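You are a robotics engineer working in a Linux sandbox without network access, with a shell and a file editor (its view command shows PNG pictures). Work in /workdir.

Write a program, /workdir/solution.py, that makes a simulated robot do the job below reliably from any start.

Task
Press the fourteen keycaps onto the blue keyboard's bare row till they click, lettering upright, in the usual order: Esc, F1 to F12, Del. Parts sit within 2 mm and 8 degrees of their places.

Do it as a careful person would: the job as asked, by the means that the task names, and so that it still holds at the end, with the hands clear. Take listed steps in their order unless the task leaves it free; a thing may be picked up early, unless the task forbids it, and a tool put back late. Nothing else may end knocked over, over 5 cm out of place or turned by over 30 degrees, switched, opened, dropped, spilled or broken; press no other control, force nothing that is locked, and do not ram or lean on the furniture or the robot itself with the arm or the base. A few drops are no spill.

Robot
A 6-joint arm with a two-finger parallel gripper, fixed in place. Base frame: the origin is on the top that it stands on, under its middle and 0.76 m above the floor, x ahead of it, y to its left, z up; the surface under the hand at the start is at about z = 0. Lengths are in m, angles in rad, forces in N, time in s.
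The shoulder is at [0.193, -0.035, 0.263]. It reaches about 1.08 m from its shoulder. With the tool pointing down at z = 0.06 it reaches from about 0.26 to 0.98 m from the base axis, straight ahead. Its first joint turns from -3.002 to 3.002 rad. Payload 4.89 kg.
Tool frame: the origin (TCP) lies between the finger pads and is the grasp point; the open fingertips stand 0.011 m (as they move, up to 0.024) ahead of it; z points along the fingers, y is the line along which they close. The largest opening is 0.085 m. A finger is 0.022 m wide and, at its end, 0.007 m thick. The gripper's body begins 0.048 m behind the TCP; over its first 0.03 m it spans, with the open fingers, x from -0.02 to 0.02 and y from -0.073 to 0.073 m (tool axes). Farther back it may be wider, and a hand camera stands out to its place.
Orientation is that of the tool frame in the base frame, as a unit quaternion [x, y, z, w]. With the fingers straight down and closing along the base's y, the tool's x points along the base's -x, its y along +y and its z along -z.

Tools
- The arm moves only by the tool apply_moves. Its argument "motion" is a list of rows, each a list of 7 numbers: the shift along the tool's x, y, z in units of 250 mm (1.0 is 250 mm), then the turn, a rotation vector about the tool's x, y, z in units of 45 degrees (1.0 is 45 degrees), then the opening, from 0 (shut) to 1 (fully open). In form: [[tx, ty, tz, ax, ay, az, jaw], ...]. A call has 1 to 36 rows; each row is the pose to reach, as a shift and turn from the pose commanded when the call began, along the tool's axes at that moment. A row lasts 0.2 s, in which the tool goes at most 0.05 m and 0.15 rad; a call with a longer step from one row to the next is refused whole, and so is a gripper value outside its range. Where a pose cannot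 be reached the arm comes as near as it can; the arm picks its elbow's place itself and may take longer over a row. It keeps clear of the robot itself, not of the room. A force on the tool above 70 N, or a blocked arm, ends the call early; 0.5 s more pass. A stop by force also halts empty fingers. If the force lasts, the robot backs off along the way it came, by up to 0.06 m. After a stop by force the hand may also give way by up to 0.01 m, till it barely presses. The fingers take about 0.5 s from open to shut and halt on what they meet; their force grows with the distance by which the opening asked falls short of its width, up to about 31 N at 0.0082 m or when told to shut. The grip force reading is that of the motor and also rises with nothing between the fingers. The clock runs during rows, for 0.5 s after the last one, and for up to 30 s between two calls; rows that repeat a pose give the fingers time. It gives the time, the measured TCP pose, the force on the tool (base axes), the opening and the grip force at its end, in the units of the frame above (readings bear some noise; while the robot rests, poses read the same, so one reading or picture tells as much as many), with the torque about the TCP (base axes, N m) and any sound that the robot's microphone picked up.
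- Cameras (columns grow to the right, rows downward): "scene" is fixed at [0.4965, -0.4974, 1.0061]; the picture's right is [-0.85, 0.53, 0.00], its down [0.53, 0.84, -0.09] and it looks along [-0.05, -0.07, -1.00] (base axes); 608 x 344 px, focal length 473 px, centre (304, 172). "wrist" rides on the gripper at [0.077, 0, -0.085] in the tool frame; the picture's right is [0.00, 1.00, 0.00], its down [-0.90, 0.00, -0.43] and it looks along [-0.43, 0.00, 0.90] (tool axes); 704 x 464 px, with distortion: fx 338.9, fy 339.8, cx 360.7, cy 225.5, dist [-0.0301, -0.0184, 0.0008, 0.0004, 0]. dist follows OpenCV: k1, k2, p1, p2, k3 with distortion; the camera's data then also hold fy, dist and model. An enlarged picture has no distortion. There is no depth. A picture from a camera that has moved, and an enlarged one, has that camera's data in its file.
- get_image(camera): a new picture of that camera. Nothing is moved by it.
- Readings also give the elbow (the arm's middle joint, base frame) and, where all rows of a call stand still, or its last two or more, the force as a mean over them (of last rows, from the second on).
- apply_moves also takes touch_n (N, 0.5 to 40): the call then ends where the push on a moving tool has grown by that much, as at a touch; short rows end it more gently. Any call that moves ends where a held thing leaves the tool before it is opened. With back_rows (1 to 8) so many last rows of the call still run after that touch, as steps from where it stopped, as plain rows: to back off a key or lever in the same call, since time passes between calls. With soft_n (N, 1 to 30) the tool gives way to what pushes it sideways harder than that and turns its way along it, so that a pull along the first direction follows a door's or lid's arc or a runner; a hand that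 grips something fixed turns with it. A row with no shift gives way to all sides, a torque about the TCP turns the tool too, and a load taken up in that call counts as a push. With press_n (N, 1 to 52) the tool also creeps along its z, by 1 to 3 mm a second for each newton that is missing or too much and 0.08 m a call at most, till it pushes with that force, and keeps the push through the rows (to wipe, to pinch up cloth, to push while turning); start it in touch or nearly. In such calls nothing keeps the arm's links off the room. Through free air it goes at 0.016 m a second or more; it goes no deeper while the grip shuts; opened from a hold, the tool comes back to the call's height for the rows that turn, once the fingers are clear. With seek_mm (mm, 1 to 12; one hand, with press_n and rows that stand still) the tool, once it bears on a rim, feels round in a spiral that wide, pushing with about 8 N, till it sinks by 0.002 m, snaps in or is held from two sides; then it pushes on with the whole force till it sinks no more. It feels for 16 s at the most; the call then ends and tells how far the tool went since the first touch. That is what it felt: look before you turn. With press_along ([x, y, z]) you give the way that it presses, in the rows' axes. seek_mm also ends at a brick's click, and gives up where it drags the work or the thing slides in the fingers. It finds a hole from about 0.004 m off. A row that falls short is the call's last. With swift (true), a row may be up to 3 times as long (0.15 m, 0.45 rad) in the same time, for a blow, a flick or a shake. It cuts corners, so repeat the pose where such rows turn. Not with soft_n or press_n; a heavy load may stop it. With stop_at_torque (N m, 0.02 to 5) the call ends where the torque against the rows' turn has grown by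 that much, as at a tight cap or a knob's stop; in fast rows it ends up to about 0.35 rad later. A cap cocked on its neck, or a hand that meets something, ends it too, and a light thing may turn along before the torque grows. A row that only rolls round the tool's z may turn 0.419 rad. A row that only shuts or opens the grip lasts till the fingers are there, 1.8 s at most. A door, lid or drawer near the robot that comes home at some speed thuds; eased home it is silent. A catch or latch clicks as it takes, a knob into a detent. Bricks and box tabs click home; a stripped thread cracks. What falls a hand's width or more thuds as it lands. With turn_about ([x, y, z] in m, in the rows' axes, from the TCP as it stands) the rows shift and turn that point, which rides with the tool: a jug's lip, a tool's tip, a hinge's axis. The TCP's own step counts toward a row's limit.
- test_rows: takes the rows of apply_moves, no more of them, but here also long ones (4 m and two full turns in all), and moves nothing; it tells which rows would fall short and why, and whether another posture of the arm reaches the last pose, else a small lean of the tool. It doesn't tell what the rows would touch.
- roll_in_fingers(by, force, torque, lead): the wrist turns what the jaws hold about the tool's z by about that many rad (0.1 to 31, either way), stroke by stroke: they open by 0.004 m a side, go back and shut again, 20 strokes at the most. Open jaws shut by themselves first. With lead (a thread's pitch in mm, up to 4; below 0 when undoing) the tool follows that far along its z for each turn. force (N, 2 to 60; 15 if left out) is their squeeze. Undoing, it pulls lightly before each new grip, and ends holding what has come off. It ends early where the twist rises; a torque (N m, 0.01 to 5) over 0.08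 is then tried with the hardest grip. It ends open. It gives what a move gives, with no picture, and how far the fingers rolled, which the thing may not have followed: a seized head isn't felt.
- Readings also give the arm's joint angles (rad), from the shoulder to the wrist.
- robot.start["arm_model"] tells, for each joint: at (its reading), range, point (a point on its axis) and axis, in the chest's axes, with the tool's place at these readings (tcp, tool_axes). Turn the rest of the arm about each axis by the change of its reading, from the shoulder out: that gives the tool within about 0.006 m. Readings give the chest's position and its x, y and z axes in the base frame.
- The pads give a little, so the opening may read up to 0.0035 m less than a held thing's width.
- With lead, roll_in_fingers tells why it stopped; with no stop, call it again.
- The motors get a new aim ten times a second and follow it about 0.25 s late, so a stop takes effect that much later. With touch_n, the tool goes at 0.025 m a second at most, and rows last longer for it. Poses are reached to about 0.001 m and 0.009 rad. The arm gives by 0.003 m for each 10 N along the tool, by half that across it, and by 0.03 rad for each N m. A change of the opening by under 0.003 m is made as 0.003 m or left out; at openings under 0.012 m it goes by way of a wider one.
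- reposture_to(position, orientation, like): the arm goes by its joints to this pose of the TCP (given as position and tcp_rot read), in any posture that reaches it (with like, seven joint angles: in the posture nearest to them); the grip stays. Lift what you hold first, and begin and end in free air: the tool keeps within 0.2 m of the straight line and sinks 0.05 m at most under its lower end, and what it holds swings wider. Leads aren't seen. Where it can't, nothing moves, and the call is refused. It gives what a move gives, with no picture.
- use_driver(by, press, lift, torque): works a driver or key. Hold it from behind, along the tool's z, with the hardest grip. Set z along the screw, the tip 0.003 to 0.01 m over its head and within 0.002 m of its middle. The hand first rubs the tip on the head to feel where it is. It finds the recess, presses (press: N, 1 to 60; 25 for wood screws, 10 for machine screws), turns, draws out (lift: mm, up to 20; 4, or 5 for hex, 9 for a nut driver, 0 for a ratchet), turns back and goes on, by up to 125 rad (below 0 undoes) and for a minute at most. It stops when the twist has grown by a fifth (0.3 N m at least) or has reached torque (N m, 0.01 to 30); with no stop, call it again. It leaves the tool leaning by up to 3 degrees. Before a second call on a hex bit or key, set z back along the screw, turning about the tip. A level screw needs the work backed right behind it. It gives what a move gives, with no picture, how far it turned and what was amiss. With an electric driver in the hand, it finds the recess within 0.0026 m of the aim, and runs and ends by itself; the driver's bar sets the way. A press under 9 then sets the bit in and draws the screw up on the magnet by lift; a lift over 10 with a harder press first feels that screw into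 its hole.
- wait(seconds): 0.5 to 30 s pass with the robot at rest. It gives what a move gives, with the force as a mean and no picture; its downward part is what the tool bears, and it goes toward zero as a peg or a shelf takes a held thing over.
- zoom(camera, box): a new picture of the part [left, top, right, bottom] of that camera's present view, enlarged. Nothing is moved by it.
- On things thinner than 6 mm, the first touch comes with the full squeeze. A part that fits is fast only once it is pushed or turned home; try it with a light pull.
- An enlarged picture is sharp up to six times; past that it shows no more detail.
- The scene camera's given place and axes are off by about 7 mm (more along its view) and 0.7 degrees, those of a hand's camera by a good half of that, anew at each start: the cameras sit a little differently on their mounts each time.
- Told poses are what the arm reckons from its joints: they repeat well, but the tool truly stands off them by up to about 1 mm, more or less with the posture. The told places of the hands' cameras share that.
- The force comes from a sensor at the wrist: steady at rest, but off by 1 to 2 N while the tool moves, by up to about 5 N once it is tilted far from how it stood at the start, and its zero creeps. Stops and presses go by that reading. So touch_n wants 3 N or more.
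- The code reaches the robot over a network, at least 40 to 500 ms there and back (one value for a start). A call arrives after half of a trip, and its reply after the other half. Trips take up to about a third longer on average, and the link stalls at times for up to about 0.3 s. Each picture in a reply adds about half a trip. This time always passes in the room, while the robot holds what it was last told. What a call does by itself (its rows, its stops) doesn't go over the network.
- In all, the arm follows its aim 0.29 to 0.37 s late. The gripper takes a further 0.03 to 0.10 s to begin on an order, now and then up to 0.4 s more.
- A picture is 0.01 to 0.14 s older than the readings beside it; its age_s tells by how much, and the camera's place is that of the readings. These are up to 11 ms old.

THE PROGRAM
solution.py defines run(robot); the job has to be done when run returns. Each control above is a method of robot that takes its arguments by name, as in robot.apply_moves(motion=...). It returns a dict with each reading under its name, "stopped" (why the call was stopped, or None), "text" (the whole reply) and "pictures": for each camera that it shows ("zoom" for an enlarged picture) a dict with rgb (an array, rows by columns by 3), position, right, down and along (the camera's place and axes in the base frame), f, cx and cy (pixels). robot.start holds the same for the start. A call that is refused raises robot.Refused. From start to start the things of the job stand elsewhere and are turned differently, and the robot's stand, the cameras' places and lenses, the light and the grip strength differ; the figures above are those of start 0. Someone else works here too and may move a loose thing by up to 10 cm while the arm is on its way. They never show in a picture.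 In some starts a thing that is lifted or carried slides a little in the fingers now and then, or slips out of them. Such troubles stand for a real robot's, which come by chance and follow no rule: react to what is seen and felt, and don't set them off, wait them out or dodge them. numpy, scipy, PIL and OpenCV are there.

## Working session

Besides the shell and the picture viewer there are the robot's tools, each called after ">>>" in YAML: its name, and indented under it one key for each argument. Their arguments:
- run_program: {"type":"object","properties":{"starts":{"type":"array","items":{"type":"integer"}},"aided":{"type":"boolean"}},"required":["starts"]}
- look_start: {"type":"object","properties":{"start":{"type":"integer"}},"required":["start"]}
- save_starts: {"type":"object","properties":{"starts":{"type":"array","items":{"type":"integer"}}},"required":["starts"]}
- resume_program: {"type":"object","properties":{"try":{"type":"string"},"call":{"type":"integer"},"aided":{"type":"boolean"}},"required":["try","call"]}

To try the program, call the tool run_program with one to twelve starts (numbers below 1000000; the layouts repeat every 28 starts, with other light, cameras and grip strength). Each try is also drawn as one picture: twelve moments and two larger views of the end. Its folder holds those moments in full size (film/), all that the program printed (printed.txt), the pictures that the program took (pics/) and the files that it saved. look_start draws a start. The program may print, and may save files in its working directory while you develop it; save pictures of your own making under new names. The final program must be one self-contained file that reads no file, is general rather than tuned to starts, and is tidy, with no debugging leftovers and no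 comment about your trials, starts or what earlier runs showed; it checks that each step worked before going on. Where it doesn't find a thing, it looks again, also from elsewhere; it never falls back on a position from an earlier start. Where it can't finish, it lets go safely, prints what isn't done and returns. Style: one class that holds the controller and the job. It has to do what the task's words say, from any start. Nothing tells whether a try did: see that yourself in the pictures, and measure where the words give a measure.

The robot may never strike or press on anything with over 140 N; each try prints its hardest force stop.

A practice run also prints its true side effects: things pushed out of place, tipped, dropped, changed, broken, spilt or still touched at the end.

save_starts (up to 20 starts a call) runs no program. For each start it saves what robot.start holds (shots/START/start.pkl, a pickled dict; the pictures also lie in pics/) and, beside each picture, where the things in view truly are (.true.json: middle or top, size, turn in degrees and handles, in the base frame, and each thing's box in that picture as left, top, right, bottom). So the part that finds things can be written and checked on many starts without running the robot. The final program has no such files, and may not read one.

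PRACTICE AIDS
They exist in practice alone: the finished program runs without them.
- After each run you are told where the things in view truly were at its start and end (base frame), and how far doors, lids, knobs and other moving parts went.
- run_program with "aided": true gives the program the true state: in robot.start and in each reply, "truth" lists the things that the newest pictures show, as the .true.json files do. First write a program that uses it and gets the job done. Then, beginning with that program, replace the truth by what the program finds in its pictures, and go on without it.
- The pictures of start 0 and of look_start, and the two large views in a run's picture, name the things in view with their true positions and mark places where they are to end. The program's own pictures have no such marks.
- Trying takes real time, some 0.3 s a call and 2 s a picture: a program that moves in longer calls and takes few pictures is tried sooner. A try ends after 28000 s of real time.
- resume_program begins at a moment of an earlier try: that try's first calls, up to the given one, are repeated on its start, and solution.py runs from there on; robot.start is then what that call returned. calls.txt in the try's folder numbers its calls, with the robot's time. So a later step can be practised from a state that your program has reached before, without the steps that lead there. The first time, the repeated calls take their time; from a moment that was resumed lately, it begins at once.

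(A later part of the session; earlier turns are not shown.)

```bash
cd /workdir; cat src/b_vision.py
```

```text
# ---------------------------------------------------------------------------------- pictures

def view_of(picture, mount=np.eye(4)):
    """A picture with its camera, whose told pose is corrected by `mount`."""
    axes = Rotation.from_matrix(np.column_stack([picture[key] for key in ('right', 'down', 'along')]))
    told = pose(picture['position'], axes.as_rotvec())
    lens = np.array([[picture['f'], 0, picture['cx'] - 0.5],
                     [0, picture.get('fy', picture['f']), picture['cy'] - 0.5], [0, 0, 1]])
    return SimpleNamespace(image=np.asarray(picture['rgb'], np.float32), told=told, pose=told @ mount,
                           lens=lens, distortion=np.array(picture.get('dist', np.zeros(5)), float))


def project(view, points):
    local = apply(inv(view.pose), points)
    x, y = np.moveaxis(local[..., :2] / np.maximum(local[..., 2:], 1e-3), -1, 0)
    k1, k2, p1, p2, k3 = view.distortion
    square = np.minimum(x * x + y * y, 2.0)
    gain = 1 + square * (k1 + square * (k2 + square * k3))
    bent = np.stack([x * gain + 2 * p1 * x * y + p2 * (square + 2 * x * x),
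                     y * gain + 2 * p2 * x * y + p1 * (square + 2 * y * y)], -1)
    return bent * view.lens.diagonal()[:2] + view.lens[:2, 2]


def on_level(view, pixels, level):
    """Where the lines of sight through these pixels meet a level plane."""
    if len(pixels) == 0:
        return np.zeros((0, 3))
    flat = cv2.undistortPoints(np.array(pixels, float)[:, None], view.lens, view.distortion)[:, 0]
    rays = np.c_[flat, np.ones(len(flat))] @ view.pose[:3, :3].T
    return place_of(view.pose) + rays * (level - view.pose[2, 3]) / np.minimum(rays[:, 2:], -1e-3)


def sample(view, image, points):
    """The values of an image of this view at a lattice of points; zero outside the picture."""
    pixels = project(view, points).astype(np.float32)
    values = cv2.remap(np.asarray(image, np.float32), pixels.reshape(-1, *pixels.shape[-2:]), None, cv2.INTER_LINEAR)
    return values.reshape(pixels.shape[:-1] + image.shape[2:])


def pixels_per_metre(view, point):
    return view.lens[0, 0] / max(apply(inv(view.pose), [point])[0, 2], 0.05)


def channels(view, blur=0.8):
    return np.moveaxis(cv2.GaussianBlur(view.image, (0, 0), blur) + 4, -1, 0)


def blobs(view, mask, level, least, most):
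    """The pixel centres of the mask's patches that lie whole in the picture and have such areas (m2)."""
    _, _, stats, centres = cv2.connectedComponentsWithStats(mask.astype(np.uint8))
    whole = (stats[:, :2] > 0).all(1) & (stats[:, :2] + stats[:, 2:4] < mask.shape[::-1]).all(1)
    whole &= stats[:, 4] > 8
    areas = stats[whole, 4] / [pixels_per_metre(view, p) ** 2 for p in on_level(view, centres[whole], level)]
    return centres[whole][(areas > least) & (areas < most)]


def warmth_of(view):
    """How far each pixel tends to red rather than blue, and how bright it is."""
    red, green, blue = channels(view)
    return np.log(red / blue), green


def largest_part(mask):
    parts, _ = ndimage.label(ndimage.binary_opening(mask, iterations=2))
    return parts == 1 + np.bincount(parts.ravel(), minlength=2)[1:].argmax()


def find_desk(view):
    """The wooden desk in a picture of the room, or None.

    It stands lengthwise between a light wall and a dark bench. Gives a frame with y from the wall
    toward the bench and x toward the open end, and the box that the desk fills in that frame.
    """
    red, green, blue = channels(view)
    warmth, _ = warmth_of(view)
    brown = (red > 1.06 * green) & (red < 1.6 * green) & (red > 45)
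    wood = largest_part(brown & (warmth > np.median(warmth) + 0.25))
    if wood.sum() < 3000:
        return None
    grey = np.median(warmth[~wood])
    wood = largest_part(brown & (warmth > grey + 0.65 * (np.median(warmth[wood]) - grey)))
    outline = np.argwhere(wood & ~ndimage.binary_erosion(wood))[:, ::-1]
    inner = ((outline > 2) & (outline < np.array(wood.shape[::-1]) - 3)).all(1)
    rim, outward = on_level(view, outline, 0), ring(720)
    depth = outward @ rim.T
    extent = np.quantile(depth, 0.98, axis=1)
    on_side = np.exp(-((depth - extent[:, None]) / 0.006) ** 2) * inner
    length = on_side.sum(1)
    wall = np.argmax(np.sqrt(length * np.roll(length, 360)) / (extent + np.roll(extent, 360)) ** 2)
    if length[wall] < 25:
        return None
    lightness = (sample(view, green, rim + 0.025 * outward[:, None]) * on_side).sum(1) / (length + 1)
    wall = max(wall, wall - 360, key=lambda side: lightness[side])
    wall, front, bench = (wall + np.array([0, 180, 360])) % 720
    return spin(front * np.pi / 360), np.array([extent[front] - DESK_LENGTH, extent[front], -extent[wall], extent[bench]])


def find_keyboard(view, around, reach):
    """The row's rough pose by the keyboard's blue case and grey keys, searched round a point, or None."""
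    red, green, blue = channels(view)
    cell, size = 0.004, 111
    points = around + lattice(2 * int(reach / cell) + size, cell)
    colours = np.dstack([(blue > 1.15 * green) & (blue > 1.35 * red), red < 1.4 * blue])
    seen = sample(view, colours, points - UP * (ROW_HEIGHT - CASE_HEIGHT))
    best, found = 0.45, None
    for turned in spin(np.radians(np.arange(0, 360, 3))):
        local = apply(inv(turned), lattice(size, cell))
        keys = within(local, KEYS)
        case = within(local, CASE) & ~keys
        rest = within(local, CASE, 0.02) & ~case
        model = np.dstack([case / case.sum() - rest / rest.sum(), 0.35 * keys / keys.sum()])
        scores = cv2.matchTemplate(seen, model.astype(np.float32), cv2.TM_CCORR)
        _, score, _, (column, line) = cv2.minMaxLoc(scores)
        if score > best:
            best, found = score, pose(points[line + size // 2, column + size // 2]) @ turned
    return found


def find_stems(view, level):
    """The pixels of the red stems of bare switches."""
    red, green, blue = channels(view, 0.6)
    redness = np.minimum(red - green, red - 2 * green + blue) / (red + 15)
    return blobs(view, ndimage.binary_fill_holes(redness > 0.22), level, 20e-6, 110e-6)


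def match_stems(view, row, bare):
    """Pairs the stems in view with the bare seats of a row that is known roughly.

    Gives the row that fits them best, the seats' numbers and the stems' pixels.
    """
    pixels = find_stems(view, row[2, 3])
    pixels = pixels[(pixels[:, 1] < FINGER_LINE) | (abs(pixels[:, 0] - view.lens[0, 2]) > 130)]
    best, pairs = 0.5, (row, np.zeros(0, int), np.zeros((0, 2)))
    for rise, angle in itertools.product(np.linspace(-0.03, 0.03, 13), np.linspace(-0.08, 0.08, 11)):
        trial = lifted(row, rise) @ spin(angle)
        local = apply(inv(trial), on_level(view, pixels, trial[2, 3]))
        offsets = (local[:, 0] + 1j * local[:, 1])[:, None] - SEATS[bare]
        for shift in offsets[abs(offsets) < 0.035]:
            misses = abs(offsets - shift)
            score = np.maximum(1 - (misses.min(0) / 0.005) ** 2, 0).sum() - 10 * abs(shift) - 10 * abs(rise) - abs(angle)
            if score > best:
                hit = misses.min(0) < 0.004
                best = score
                pairs = trial @ pose((shift.real, shift.imag, 0)), np.array(bare)[hit], pixels[misses.argmin(0)[hit]]
    return pairs


def ink_of(view, point):
    """How much darker than their surroundings the thin strokes in a picture are."""
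    scale = pixels_per_metre(view, point)
    green = cv2.GaussianBlur(view.image[..., 1], (0, 0), max(0.7, 0.0001 * scale)) + 4
    brush = cv2.getStructuringElement(cv2.MORPH_ELLIPSE, (2 * round(0.0013 * scale) + 1,) * 2)
    return 1 - green / cv2.morphologyEx(green, cv2.MORPH_CLOSE, brush)


def standard(patches, blur):
    patches = ndimage.gaussian_filter(patches * INKED, blur, axes=(-2, -1)).reshape(*patches.shape[:-2], -1)
    patches = patches - patches.mean(-1, keepdims=True)
    return patches / np.maximum(patches.std(-1, keepdims=True), 0.05)


def align_lettering(view, ink, cap, number, slack):
    """Refines a cap's pose by its lettering; `slack` is how far it may tilt about its x and y."""
    nudge = np.array([1e-4, 1e-4, 4e-4, 0.02, 0.02, 0.02])
    trials = pose(*np.split(np.vstack([np.zeros(6), np.diag(nudge)]), 2, axis=1))
    firmness = (nudge / [0.02, 0.02, 0.01, *slack, 1.0]) ** 2
    top, grid = cap @ pose(UP * CAP_HEIGHT), lattice(44, LETTER_CELL).reshape(-1, 3)
    moved = np.zeros(6)
    for blur in (2.0, 2.0, 2.0, 1.3, 1.3, 1.3, 0.8, 0.8, 0.8, 0.8):
        wanted = standard(LETTERS[number], blur)
        seen = standard(sample(view, ink, apply(top @ trials, grid).reshape(-1, 44, 44, 3)), blur)
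        slope = seen[1:] - seen[0]
        step = np.linalg.solve(0.1 * slope @ slope.T + np.diag(firmness),
                               0.1 * slope @ (wanted - seen[0]) - firmness * moved)
        step /= max(1, abs(step).max() / 10)
        moved += step
        top = top @ pose(*np.split(step * nudge, 2))
    return SimpleNamespace(number=number, pose=top @ pose(-UP * CAP_HEIGHT), score=(wanted * seen[0]).mean())


def drawn_to(view, cap, height):
    """A reading is least sure along the line of sight: draws it toward a likely height of the cap's foot."""
    ray = apply(cap, [UP * CAP_HEIGHT])[0] - place_of(view.pose)
    miss = height - cap[2, 3]
    return pose(0.7 * miss * ray / ray[2]) @ cap if abs(miss) < 0.0035 else cap


def read_cap(view, guess, slack=(0.002, 0.002), turns=np.arange(36) * np.pi / 18, numbers=range(len(LABELS))):
    """The best reading of a cap that lies near `guess` and about as tilted: number, pose and score."""
    def coarse(patch):
        return cv2.GaussianBlur(cv2.resize(patch, None, fx=0.5, fy=0.5, interpolation=cv2.INTER_AREA), (0, 0), 0.7)

    ink = ink_of(view, place_of(guess))
    small = {number: coarse(LETTERS[number])[1:-1] for number in numbers}
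    grid = lattice(112, LETTER_CELL) + UP * CAP_HEIGHT
    peaks = []
    for frame in guess @ spin(turns):
        patch = coarse(sample(view, ink, apply(frame, grid)))
        patch[::2, ::2] += 0.05
        for number, letters in small.items():
            _, score, _, (column, line) = cv2.minMaxLoc(cv2.matchTemplate(patch, letters, cv2.TM_CCOEFF_NORMED))
            peaks.append((score, number, frame, 2 * LETTER_CELL * np.array([column - 17, 18 - line, 0])))
    _, number, frame, offset = max(peaks, key=lambda peak: peak[0])
    readings = [align_lettering(view, ink, frame @ pose(offset), number, slack)]
    seen = standard(sample(view, ink, apply(readings[0].pose, lattice(44, LETTER_CELL) + UP * CAP_HEIGHT)), 0.8)
    for rival in np.argsort(standard(LETTERS, 0.8) @ seen)[-4:]:
        if rival != number and rival in numbers:
            readings.append(align_lettering(view, ink, frame @ pose(offset), rival, slack))
    return max(readings, key=lambda reading: reading.score)


def read_tumbled(view, place, ledges):
    """The best fit of a cap that lies on its top or its side, near a place and on one of these levels.

    The face that it turns up is pale, the rest of its outline may be so too, and its socket is dark.
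    """
    cell, eye = 0.0005, place_of(view.pose)
    pale = sample(view, cv2.GaussianBlur(view.image.min(-1), (0, 0), 1.5) + 4, place + lattice(101, cell))
    pale = np.clip(pale / np.quantile(pale[34:-34, 34:-34], 0.85), 0.55, 0.85)
    pale[::2, ::2] += 0.01
    points = np.vstack([CORNERS, CORNERS[:4] / 3]) * (0.975, 0.975, 1)
    on_side = np.pi / 2 + np.arctan2((CAP_FOOT - CAP_TOP) / 2, CAP_HEIGHT)
    ways = [(np.pi, [0, 1, 2, 3], 18), (on_side, [1, 2, 6, 5], 72)]
    fits = []
    for (tilt, face, turns), ledge in itertools.product(ways, ledges):
        lying = spin(tilt, (0, 1, 0)) @ pose(-UP * CAP_HEIGHT / 2)
        rise = ledge - apply(lying, CORNERS)[:, 2].min() - place[2]
        for cap in pose(place + rise * (place - eye) / (place - eye)[2]) @ spin(np.arange(turns) * np.pi / 36) @ lying:
            rays = apply(cap, points) - eye
            cells = (eye + rays * (place - eye)[2] / rays[:, 2:] - place)[:, :2] * (1, -1) / cell + 50
            corner = cells.min(0) - 5
            cells = np.round(8 * (cells - corner)).astype(np.int32)
            for shade in (0, 0.5, 1):
                model = np.zeros(np.minimum(cells.max(0)[::-1] // 8 + 6, 90), np.float32)
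                parts = [(cells[:8], shade), (cells[face], 1), (cells[8:], 0)]
                for part, value in parts[:2 + (cap[:3, 2] @ rays[0] > 0)]:
                    cv2.fillConvexPoly(model, cv2.convexHull(part), value, shift=3)
                _, score, _, found = cv2.minMaxLoc(cv2.matchTemplate(pale, model, cv2.TM_CCOEFF_NORMED))
                shift = pose((*(found - corner) * (cell, -cell), 0))
                fits.append(SimpleNamespace(number=TUMBLED, pose=shift @ cap, score=score))
    return max(fits, key=lambda fit: fit.score)
```

```bash
cd /workdir; sed -n 1,420p src/c_job.py
```

```text
# ---------------------------------------------------------------------------------- the job

class KeycapFitter:
    """Moves the arm, keeps what is known of the desk and fits the caps one by one.

    A step that goes wrong raises RuntimeError; `persist` then gets the hand clear and starts over.
    """

    def __init__(self, robot):
        self.robot = robot
        self.clicked = False
        self.note(robot.start)
        self.aim = self.tool                    # the pose that the arm was last told
        self.opening = OPEN
        self.eye = inv(self.tool) @ view_of(robot.start['pictures']['wrist']).told
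        self.mount = np.eye(4)                  # how the wrist camera sits off its told pose
        self.tones = None                       # warmth of grey and of wood, brightness of wood
        self.desk = self.bounds = self.rough_bounds = self.row = self.middle = None
        self.level = 0.0                        # of the desk's top
        self.wood = np.zeros((round(2 * MAP_HALF / MAP_CELL),) * 2, np.float32)   # votes for bare wood
        self.relief = np.zeros_like(self.wood)  # how high things stand over the desk
        self.barred = []                        # joint angles that the arm would not take
        self.loose = {}                         # poses of the loose caps, by number
        self.tried = defaultdict(list)          # the grips tried on each cap
        self.held = self.carried = None         # pose of the held cap in the tool's frame, and its number
        self.hold_width = None                  # the opening of a grip, as long as it is fit for seating
        self.troubled = False                   # whether the last step went wrong
        self.seated = set()

    # ------------------------------------------------------------------ moving

    def note(self, reply):
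        self.tool = pose(reply['position'], Rotation.from_quat(reply['tcp_rot']).as_rotvec())
        self.force = np.array(reply.get('mean force', reply['force']))
        self.width = reply['grip_width']
        self.clicked |= any(word in str(reply.get('heard')) for word in ('snap', 'click'))

    def move(self, poses, **options):
        """Goes through these poses and tells whether the arm was stopped."""
        for first in range(0, len(poses), 20):
            part = np.array(poses[first:first + 20])
            steps = inv(self.aim) @ part
            rows = np.c_[place_of(steps) / 0.25, turn_of(steps) / (np.pi / 4),
                         np.full(len(steps), self.opening / FULL_OPENING)]
            reply = self.robot.apply_moves(motion=rows.tolist(), **options)
            self.note(reply)
            self.aim = self.tool if reply['stopped'] else part[-1]
            if self.held is not None and not self.gripping():
                self.held = None
                raise RuntimeError('it slipped out of the fingers')
            if reply['stopped']:
                return True
        return False

    def line_to(self, goal, step, start=None):
        start = self.aim if start is None else start
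        distance, angle = gap(start, goal)
        count = int(max(distance / step, angle / 0.08)) + 1
        return list(between(start, goal, np.arange(1, count + 1) / count))

    def set_opening(self, opening):
        self.opening = opening
        self.move([self.aim] * 3)

    def settle(self):
        """In free air the arm stands near what it was told, which keeps that from drifting."""
        self.aim = self.tool if gap(self.aim, self.tool)[0] > 0.003 else between(self.aim, self.tool, 0.5)

    def rise(self, height):
        self.move(self.line_to(lifted(self.tool, height), 0.015) + [lifted(self.tool, height)])
        self.settle()

    def feel_down(self, goal, slow):
        """Comes down on `goal`, slowly for the last stretch, and tells whether it touched something."""
        above = lifted(goal, max(self.aim[2, 3] - goal[2, 3] - 0.012, slow))
        near = lifted(goal, slow)
        poses = self.line_to(above, 0.02) + self.line_to(near, 0.02, above) + self.line_to(goal, 0.0012, near)
        return self.move(poses, touch_n=TOUCH)

    def travel(self, goal):
        """Goes to a pose in free air, by a way that is clear."""
        for _ in range(3):
            if self.move(self.route(goal) + [goal]):
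                raise RuntimeError('a move was stopped')
            distance, angle = gap(self.tool, goal)
            self.settle()
            if distance < 0.004 and angle < 0.03:
                return
        self.barred.append(arm_for(goal)[0])
        raise RuntimeError('the arm does not get to its goal')

    # ------------------------------------------------------------------ keeping clear

    def cell_of(self, points):
        cells = np.stack([MAP_HALF - points[..., 1], MAP_HALF + points[..., 0]]) / MAP_CELL
        return tuple(np.clip(cells.astype(int), 0, len(self.wood) - 1))

    def update_relief(self, without=None):
        """Maps how high things stand over the desk, leaving out one cap."""
        def cover(points, height):
            lines, columns = self.cell_of(points)
            cv2.fillConvexPoly(self.relief, cv2.convexHull(np.c_[columns, lines].astype(np.int32)), height)

        def stamp(frame, box, height):
            cover(apply(frame, [(x, y, 0) for x in box[:2] for y in box[2:]]), height)

        self.relief = np.where(self.wood < 0, np.float32(TRAY_RIM), np.float32(0))
        first, last, wall, bench = self.bounds
        stamp(self.desk, (last, last + 0.3, wall, bench), -0.001)
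        for inset, height in BENCH_STEPS:
            stamp(self.desk, (first - 0.05, last + 0.05, bench + inset, bench + 0.25), height)
        for along in np.arange(first - 0.4, last + 0.4, 0.1):
            stamp(self.desk, (along, along + 0.1, wall - 0.3, wall), 2.0)
        stamp(self.row, CASE, CASE_HEIGHT)
        for number in range(len(SEATS)):
            height = ROW_HEIGHT + (CAP_HEIGHT if number in self.seated else 0.003)
            stamp(self.seat(number), (-0.0065, 0.0065, -0.0065, 0.0065), height)
        stamp(self.row, KEYS, KEYS_HEIGHT)
        for number, cap in self.loose.items():
            if number != without:
                corners = apply(cap, CORNERS)
                cover(corners, corners[:, 2].max() - self.level)

    def height_over(self, points, least=-1.0):
        return points[..., 2] - self.level - np.maximum(self.relief[self.cell_of(points)], least)

    def can_stand(self, tools, margin=0.008):
        """Whether the arm reaches these poses with its wrist and the hand's body clear of things."""
        angles, arm, leeway = arm_for(tools)
        possible = leeway > min(margin, 0.005)
        for barred in self.barred:
            possible &= norm(angles - barred, axis=-1) > 0.2
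        middles = np.concatenate([apply(tools[possible], HAND_BALLS[:, :3]), arm[possible]], -2)
        radii = np.r_[HAND_BALLS[:, 3], ARM_RADII] + margin
        x, y, z = np.moveaxis(apply(inv(self.desk), middles), -1, 0)
        back, _, wall, bench = self.bounds
        shelf = np.maximum([x - back - SHELF_DEPTH, bench + 0.02 - y, self.level + SHELF_HEIGHT - z], 0)
        room = np.min([x - back - 0.01, y - wall, norm(shelf, axis=0) - 0.01], 0) - radii
        low = len(HAND_BALLS) + 4
        shell = radii[:low, None, None] * np.vstack([ring(10), unit(ring(6) - UP), -UP])
        heights = self.height_over(middles[:, :low, None] + shell, TRAY_RIM)
        stand = norm(np.maximum(abs(middles[:, :, None] - STAND[:, 0]) - STAND[:, 1], 0), axis=-1)
        stand[:, low:, 2] = np.inf
        own = stand.min(-1) - radii + margin
        possible[possible] = (room > 0).all(-1) & (own > 0).all(-1) & (heights > 0).all((-2, -1))
        return possible

    def finger_room(self, tools, opening):
        return self.height_over(apply(tools, finger_points(opening))).min(-1)

    def effort(self, tools):
        """What it costs to get to these poses and to work there."""
        return 0.1 * norm(arm_for(tools)[0] - arm_for(self.aim)[0], axis=-1) + strain(tools)

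    def leg(self, start, goal):
        """The poses of a clear way between two poses, straight if it can be, or None."""
        shares = np.linspace(0, 1, 241)[:, None]
        ends = np.array([start, goal])
        first, last = arm_for(ends)[0]
        line = place_of(start) + shares * (place_of(goal) - place_of(start))
        inner = np.minimum(shares, 1 - shares)[:, 0]
        room = min(0.008, self.finger_room(ends, OPEN).min() - 0.001)
        judged = slice(None) if self.can_stand(ends, 0).all() else inner > 0.1
        for arch, axes in itertools.product((0, 0.015, 0.05, 0.12), (slice(0, 3), slice(2, 3))):
            poses = tool_for(first + shares * (last - first))
            poses[:, axes, 3] = line[:, axes]
            poses[:, 2, 3] += arch * np.minimum(6 * inner, 1)
            turning = abs(np.diff(arm_for(poses)[0], axis=0)).max(1)
            if (turning.max() < 0.15 and self.can_stand(poses[judged], 0).all()
                    and self.finger_room(poses, OPEN).min() > room):
                distance, angle = gap(poses[:-1], poses[1:])
                rows = np.r_[0, np.cumsum(np.max([distance / 0.03, angle / 0.095, turning / 0.15], 0))]
                marks = np.linspace(0, rows[-1], int(rows[-1]) + 2)[1:-1]
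                return list(poses[np.searchsorted(rows, marks)]) + [goal]
        return None

    def route(self, goal):
        direct = self.leg(self.aim, goal)
        if direct:
            return direct
        stops = np.concatenate([self.viewpoints(self.middle, distance) for distance in (0.25, 0.35, 0.45)])
        detour = self.effort(stops) + 0.1 * norm(arm_for(stops)[0] - arm_for(goal)[0], axis=-1)
        for stop in stops[np.argsort(detour)[:60:2]]:
            there = self.leg(self.aim, stop)
            onward = there and self.leg(stop, goal)
            if onward:
                return there + onward
        raise RuntimeError('there is no clear way')

    def viewpoints(self, target, distance, slant=0.75):
        """Poses from which the wrist camera sees a point from above, clear of the fingers."""
        leans = pose(turn=np.vstack([0 * UP, 0.3 * ring(8), 0.6 * ring(10)]))
        tools = (leans[:, None] @ spin(np.arange(16) * np.pi / 8) @ spin(np.pi, (0, 1, 0))).reshape(-1, 4, 4)
        sight = self.eye[:3, :3] @ unit(np.array([0, -0.15, 1]))
        tools[:, :3, 3] = target - tools[:, :3, :3] @ (place_of(self.eye) + distance * sight)
        tools = tools[tools[:, 2, :3] @ sight < -np.cos(slant)]
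        return tools[self.can_stand(tools, 0.04) & (self.finger_room(tools, FULL_OPENING) > 0.02)]

    def look_at(self, target, distance=0.27, line=0 * UP):
        """Takes a picture of a point from a handy side, if possible with a line running across it."""
        for slant in (0.65, 0.85, 1.05):
            tools = np.concatenate([self.viewpoints(target, distance * share, slant) for share in (1, 1.2)])
            if len(tools):
                rays = target - place_of(tools @ self.eye)
                cost = self.effort(tools) + 0.8 * (1 + unit(rays)[:, 2]) + 2 * norm(rays, axis=1)
                cost -= (tools[:, :3, 1] @ line) ** 2
                self.travel(tools[cost.argmin()])
                return self.picture()
        return None

    # ------------------------------------------------------------------ finding things

    def picture(self):
        return view_of(self.robot.get_image(camera='wrist')['pictures']['wrist'], self.mount)

    def close_up(self, view, point):
        """An enlarged picture round a point that `view`, the present one, shows."""
        size = np.array([118, 92])
        corner = np.clip(project(view, [point])[0] - size / 2, 0, np.array(view.image.shape[1::-1]) - size)
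        box = [int(value) for value in (*corner, *(corner + size))]
        return view_of(self.robot.zoom(camera='wrist', box=box)['pictures']['zoom'], self.mount)

    def seat(self, number):
        return self.row @ pose((SEATS[number], 0, 0))

    def bare(self):
        return [number for number in range(len(SEATS)) if number not in self.seated]

    def find_work(self):
        """Finds the desk and the keyboard roughly; if they are hidden, the arm draws back."""
        for _ in range(4):
            view = view_of(self.robot.get_image(camera='scene')['pictures']['scene'])
            found = find_desk(view)
            if found:
                self.desk, self.rough_bounds = found
                centre = apply(self.desk, [(*self.rough_bounds.reshape(2, 2).mean(1), ROW_HEIGHT)])[0]
                self.row = find_keyboard(view, centre, 0.45)
            if self.row is not None:
                self.middle = apply(self.row, [(0, (CASE[2] + CASE[3]) / 2, -ROW_HEIGHT)])[0]
                self.bounds = self.rough_bounds.copy()
                self.update_relief()
                return
            back = tool_for(arm_for(self.aim)[0] + (0, -0.15, 0, -0.15, 0, 0))
            self.move(self.line_to(back, 0.03))
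        raise RuntimeError('the keyboard was not found')

    def find_row(self):
        """Looks the keyboard up and gives the view, the numbers of the bare seats in it and their pixels."""
        rough = self.row
        for offset in np.vstack([0 * UP, 0 * UP, 0.08 * ring(5)]):
            view = self.look_at(place_of(rough) + offset, 0.29, rough[:3, 0])
            found = None if view is None else find_keyboard(view, place_of(self.row), 0.2)
            if found is not None:
                rough, numbers, pixels = match_stems(view, found, self.bare())
                if len(numbers) > 0.8 * len(self.bare()):
                    self.row = rough
                    return view, numbers, pixels
        raise RuntimeError('the bare row was not found')

    def fit_row(self, sightings, calibrate):
        """Fits the row's pose to the stems as seen, and with `calibrate` the camera's mount as well."""
        def poses_of(values):
            return self.mount @ pose(values[:3], values[3:6]), self.row @ pose(values[6:9], values[9] * UP)

        def misses(values):
            mount, row = poses_of(values)
            parts = [values / slack]
            for view, numbers, pixels in sightings:
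                view.pose = view.told @ mount
                stems = apply(row, np.outer(SEATS[numbers], (1, 0, 0)))
                parts.append((project(view, stems) - pixels).ravel() / 0.6)
            return np.concatenate(parts)

        free = 1 if calibrate else 1e-3
        slack = np.r_[free * np.array([0.006] * 3 + [0.015] * 3), 0.05, 0.05, free * 0.05, 0.05]
        self.mount, self.row = poses_of(least_squares(misses, np.zeros(10), x_scale=slack, loss='soft_l1').x)
        self.level = self.row[2, 3] - ROW_HEIGHT
        self.middle = apply(self.row, [(0, (CASE[2] + CASE[3]) / 2, -ROW_HEIGHT)])[0]
        self.update_relief()

    def calibrate(self):
        """Views the bare row from five sides, which tells both its pose and how the camera sits."""
        sightings, used = [self.find_row()], [self.tool]
        self.fit_row(sightings, calibrate=True)
        for _ in range(7):
            tools = np.concatenate([self.viewpoints(place_of(self.row), distance, 0.62) for distance in (0.22, 0.27)])
            if len(sightings) == 5 or len(tools) == 0:
                break
            lean = np.min([norm((tools @ self.eye - other @ self.eye)[:, :3, 2], axis=1) for other in used], 0)
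            turn = np.min([gap(other, tools)[1] for other in used], 0)
            self.travel(tools[np.argmax(lean + 0.4 * turn - 0.5 * self.effort(tools))])
            used.append(self.tool)
            view = self.picture()
            _, numbers, pixels = match_stems(view, self.row, self.bare())
            if len(numbers) >= 10:
                sightings.append((view, numbers, pixels))
                self.fit_row(sightings, calibrate=True)
        if len(sightings) < 3:
            raise RuntimeError('the camera could not be calibrated')
        views = [view for view, _, _ in sightings]
        self.learn_tones(views)
        for view in views:
            self.map_desk(view)

    def learn_tones(self, views):
        """Learns what the grey keys and the wood round the keyboard look like in this light."""
        points = lattice(100, 0.005)
        keys, around = within(points, KEYS, -0.005), within(points, CASE, 0.08) & ~within(points, CASE, 0.02)
        tones = np.array([sample(view, np.dstack(warmth_of(view)), apply(self.row, points)) for view in views])
        keys, around = (tones[:, part][tones[:, part, 1] > 0] for part in (keys, around))
        grey = np.median(keys[:, 0])
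        wood = around[around[:, 0] > (grey + np.quantile(around[:, 0], 0.85)) / 2]
        self.tones = (grey, *np.median(wood, 0))

    def woodiness(self, view):
        """Per pixel: 0 for grey things and 1 for wood, and the brightness against that of wood."""
        warmth, brightness = warmth_of(view)
        grey, wood, wood_brightness = self.tones
        return (warmth - grey) / (wood - grey), brightness / wood_brightness

    def map_desk(self, view):
        """Notes where a picture shows bare wood or something grey, and trims the desk's sides to that."""
        woodiness, brightness = self.woodiness(view)
        votes = ((woodiness > 0.68) & (brightness > 0.3)) * 1.5 - (woodiness < 0.17)
        votes[FINGER_LINE:] = 0
        points = lattice(len(self.wood), MAP_CELL)
        lines, columns = self.cell_of(place_of(view.pose) + [(-0.4, 0.4, 0), (0.4, -0.4, 0)])
        window = slice(*lines), slice(*columns)
        self.wood[window] += sample(view, votes, points[window] + self.level * UP)
        wood = points[ndimage.binary_opening(self.wood > 0, iterations=2)][::7]
        wood = wood[within(apply(inv(self.desk), wood), self.rough_bounds, 0.05)]
        if len(wood):
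            extent = np.quantile(apply(inv(self.desk), wood)[:, :2], [0.001, 0.999], axis=0).T.ravel()
            self.bounds = np.where(abs(extent - self.rough_bounds) < 0.05, extent, self.rough_bounds)
            self.bounds[0] = self.bounds[1] - DESK_LENGTH
        self.update_relief()

    def cap_places(self, view, known):
        """Where a picture shows something of a cap's colour and size, other than the known caps."""
        woodiness, brightness = self.woodiness(view)
        ground = ndimage.grey_opening(brightness, 61)
        cream = (woodiness < 0.62) & (woodiness + brightness / 4 > 0.42) & (brightness > np.maximum(1.4 * ground, 0.75))
        cream = ndimage.binary_fill_holes(ndimage.binary_closing(cream)).astype(np.uint8)
        for cap in known:
            cv2.fillConvexPoly(cream, cv2.convexHull(project(view, apply(cap, 1.15 * CORNERS)).astype(np.int32)), 0)
        pixels = blobs(view, ndimage.binary_opening(cream, iterations=2), self.level + 0.008, 90e-6, 1100e-6)
        pixels = pixels[pixels[:, 1] < FINGER_LINE]
        places = on_level(view, pixels, self.level + 0.008)
        for box, height in ((CASE, CASE_HEIGHT + 0.011), (KEYS, KEYS_HEIGHT + 0.007)):
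            raised = on_level(view, pixels, self.level + height)
            places = np.where(within(apply(inv(self.row), raised), box)[:, None], raised, places)
        near = norm(places - place_of(view.pose), axis=1) < 0.45
        return places[near & within(apply(inv(self.desk), places), self.bounds, 0.01)]

    def read(self, view, place):
        """Reads the loose cap whose middle lies near a place, however it lies; None if there is none."""
        close = self.close_up(view, place)
        guesses = pose(place, np.vstack([0 * UP, 0.45 * ring(6), 0.85 * ring(8)])) @ pose(-UP * CAP_HEIGHT / 2)
        reading = read_cap(close, guesses[0])
        if reading.score < SURE:
            tilted = max((read_cap(close, guess, slack=(0.5, 0.5)) for guess in guesses), key=lambda one: one.score)
            if tilted.score > max(reading.score + 0.01, LEGIBLE):
                return tilted
        if reading.score < LEGIBLE:
            misses = abs(self.level + LEDGES + 0.007 - place[2])
            tumbled = read_tumbled(close, place, self.level + LEDGES[misses < misses.min() + 0.008])
            on_desk = within(place_of(inv(self.desk) @ tumbled.pose), self.bounds, -0.002)
            return tumbled if on_desk and tumbled.score > LIKELY else None
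        votes = np.sign(self.wood[self.cell_of(place_of(reading.pose) + 0.017 * ring(12))]).mean()
        if abs(votes) > 0.6:
            reading.pose = drawn_to(close, reading.pose, self.level + TRAY_FLOOR * (votes < 0))
        return reading

    def register(self, reading):
        """Files a reading of a loose cap, in place of any other cap that was thought to lie there."""
        if reading is None:
            return
        self.loose = {number: cap for number, cap in self.loose.items()
                      if norm(middle_of(cap) - middle_of(reading.pose)) > 0.012}
        if reading.number not in self.seated:
            self.loose[reading.number] = reading.pose
        if set(self.bare()) <= set(self.loose):
            self.loose.pop(TUMBLED, None)

    def read_all(self, view):
        """Reads the caps in a picture that are not known yet."""
        visited = []
        while True:
            known = [*self.loose.values(), *map(self.seat, self.seated)]
            places = [place for place in self.cap_places(view, known)
                      if all(norm(place - other) > 0.005 for other in visited)]
            if not places:
                return
            visited.append(places[0])
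            self.register(self.read(view, places[0]))

    def survey(self, wanted):
        """Looks the desk over, outward from the hand, till the wanted caps are found; one may be tumbled."""
        spots = apply(self.desk, lattice(65, 0.04).reshape(-1, 3) + self.level * UP)
        spots = spots[within(apply(inv(self.desk), spots), self.bounds, -0.01)]
        spots = spots[(spots - SHOULDER) @ unit((self.middle - SHOULDER) * (1, 1, 0)) > 0.15]
        spots = spots[np.argsort(norm(spots - place_of(self.tool), axis=1))]
        while len(spots) and len(wanted - set(self.loose)) > (TUMBLED in self.loose):
            target, spots = spots[0], spots[1:]
            view = self.look_at(target)
            if view is not None:
                self.map_desk(view)
                self.read_all(view)
                self.update_relief()
                shown = within(project(view, spots), (40, view.image.shape[1] - 40, 40, FINGER_LINE - 15))
                spots = spots[~(shown & (norm(spots - place_of(view.pose), axis=1) < 0.42))]

    # ------------------------------------------------------------------ handling a cap

    def seating(self, number, held, margin=0.005):
        """The tool's poses that seat caps held so, and their costs, which are infinite unless the fingers
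        fit across the row. Where the wrist's turn is at its end, a cap may go on a little askew."""
        twists = np.array([0, -0.05, 0.05])
        tools = self.seat(number) @ spin(twists)[:, None] @ inv(held)
        fits = (abs(held[:, 1, 1]) > 0.97) & (abs(tip_height(held) - GRIP_HEIGHT - 0.0008) < 0.0035)
```

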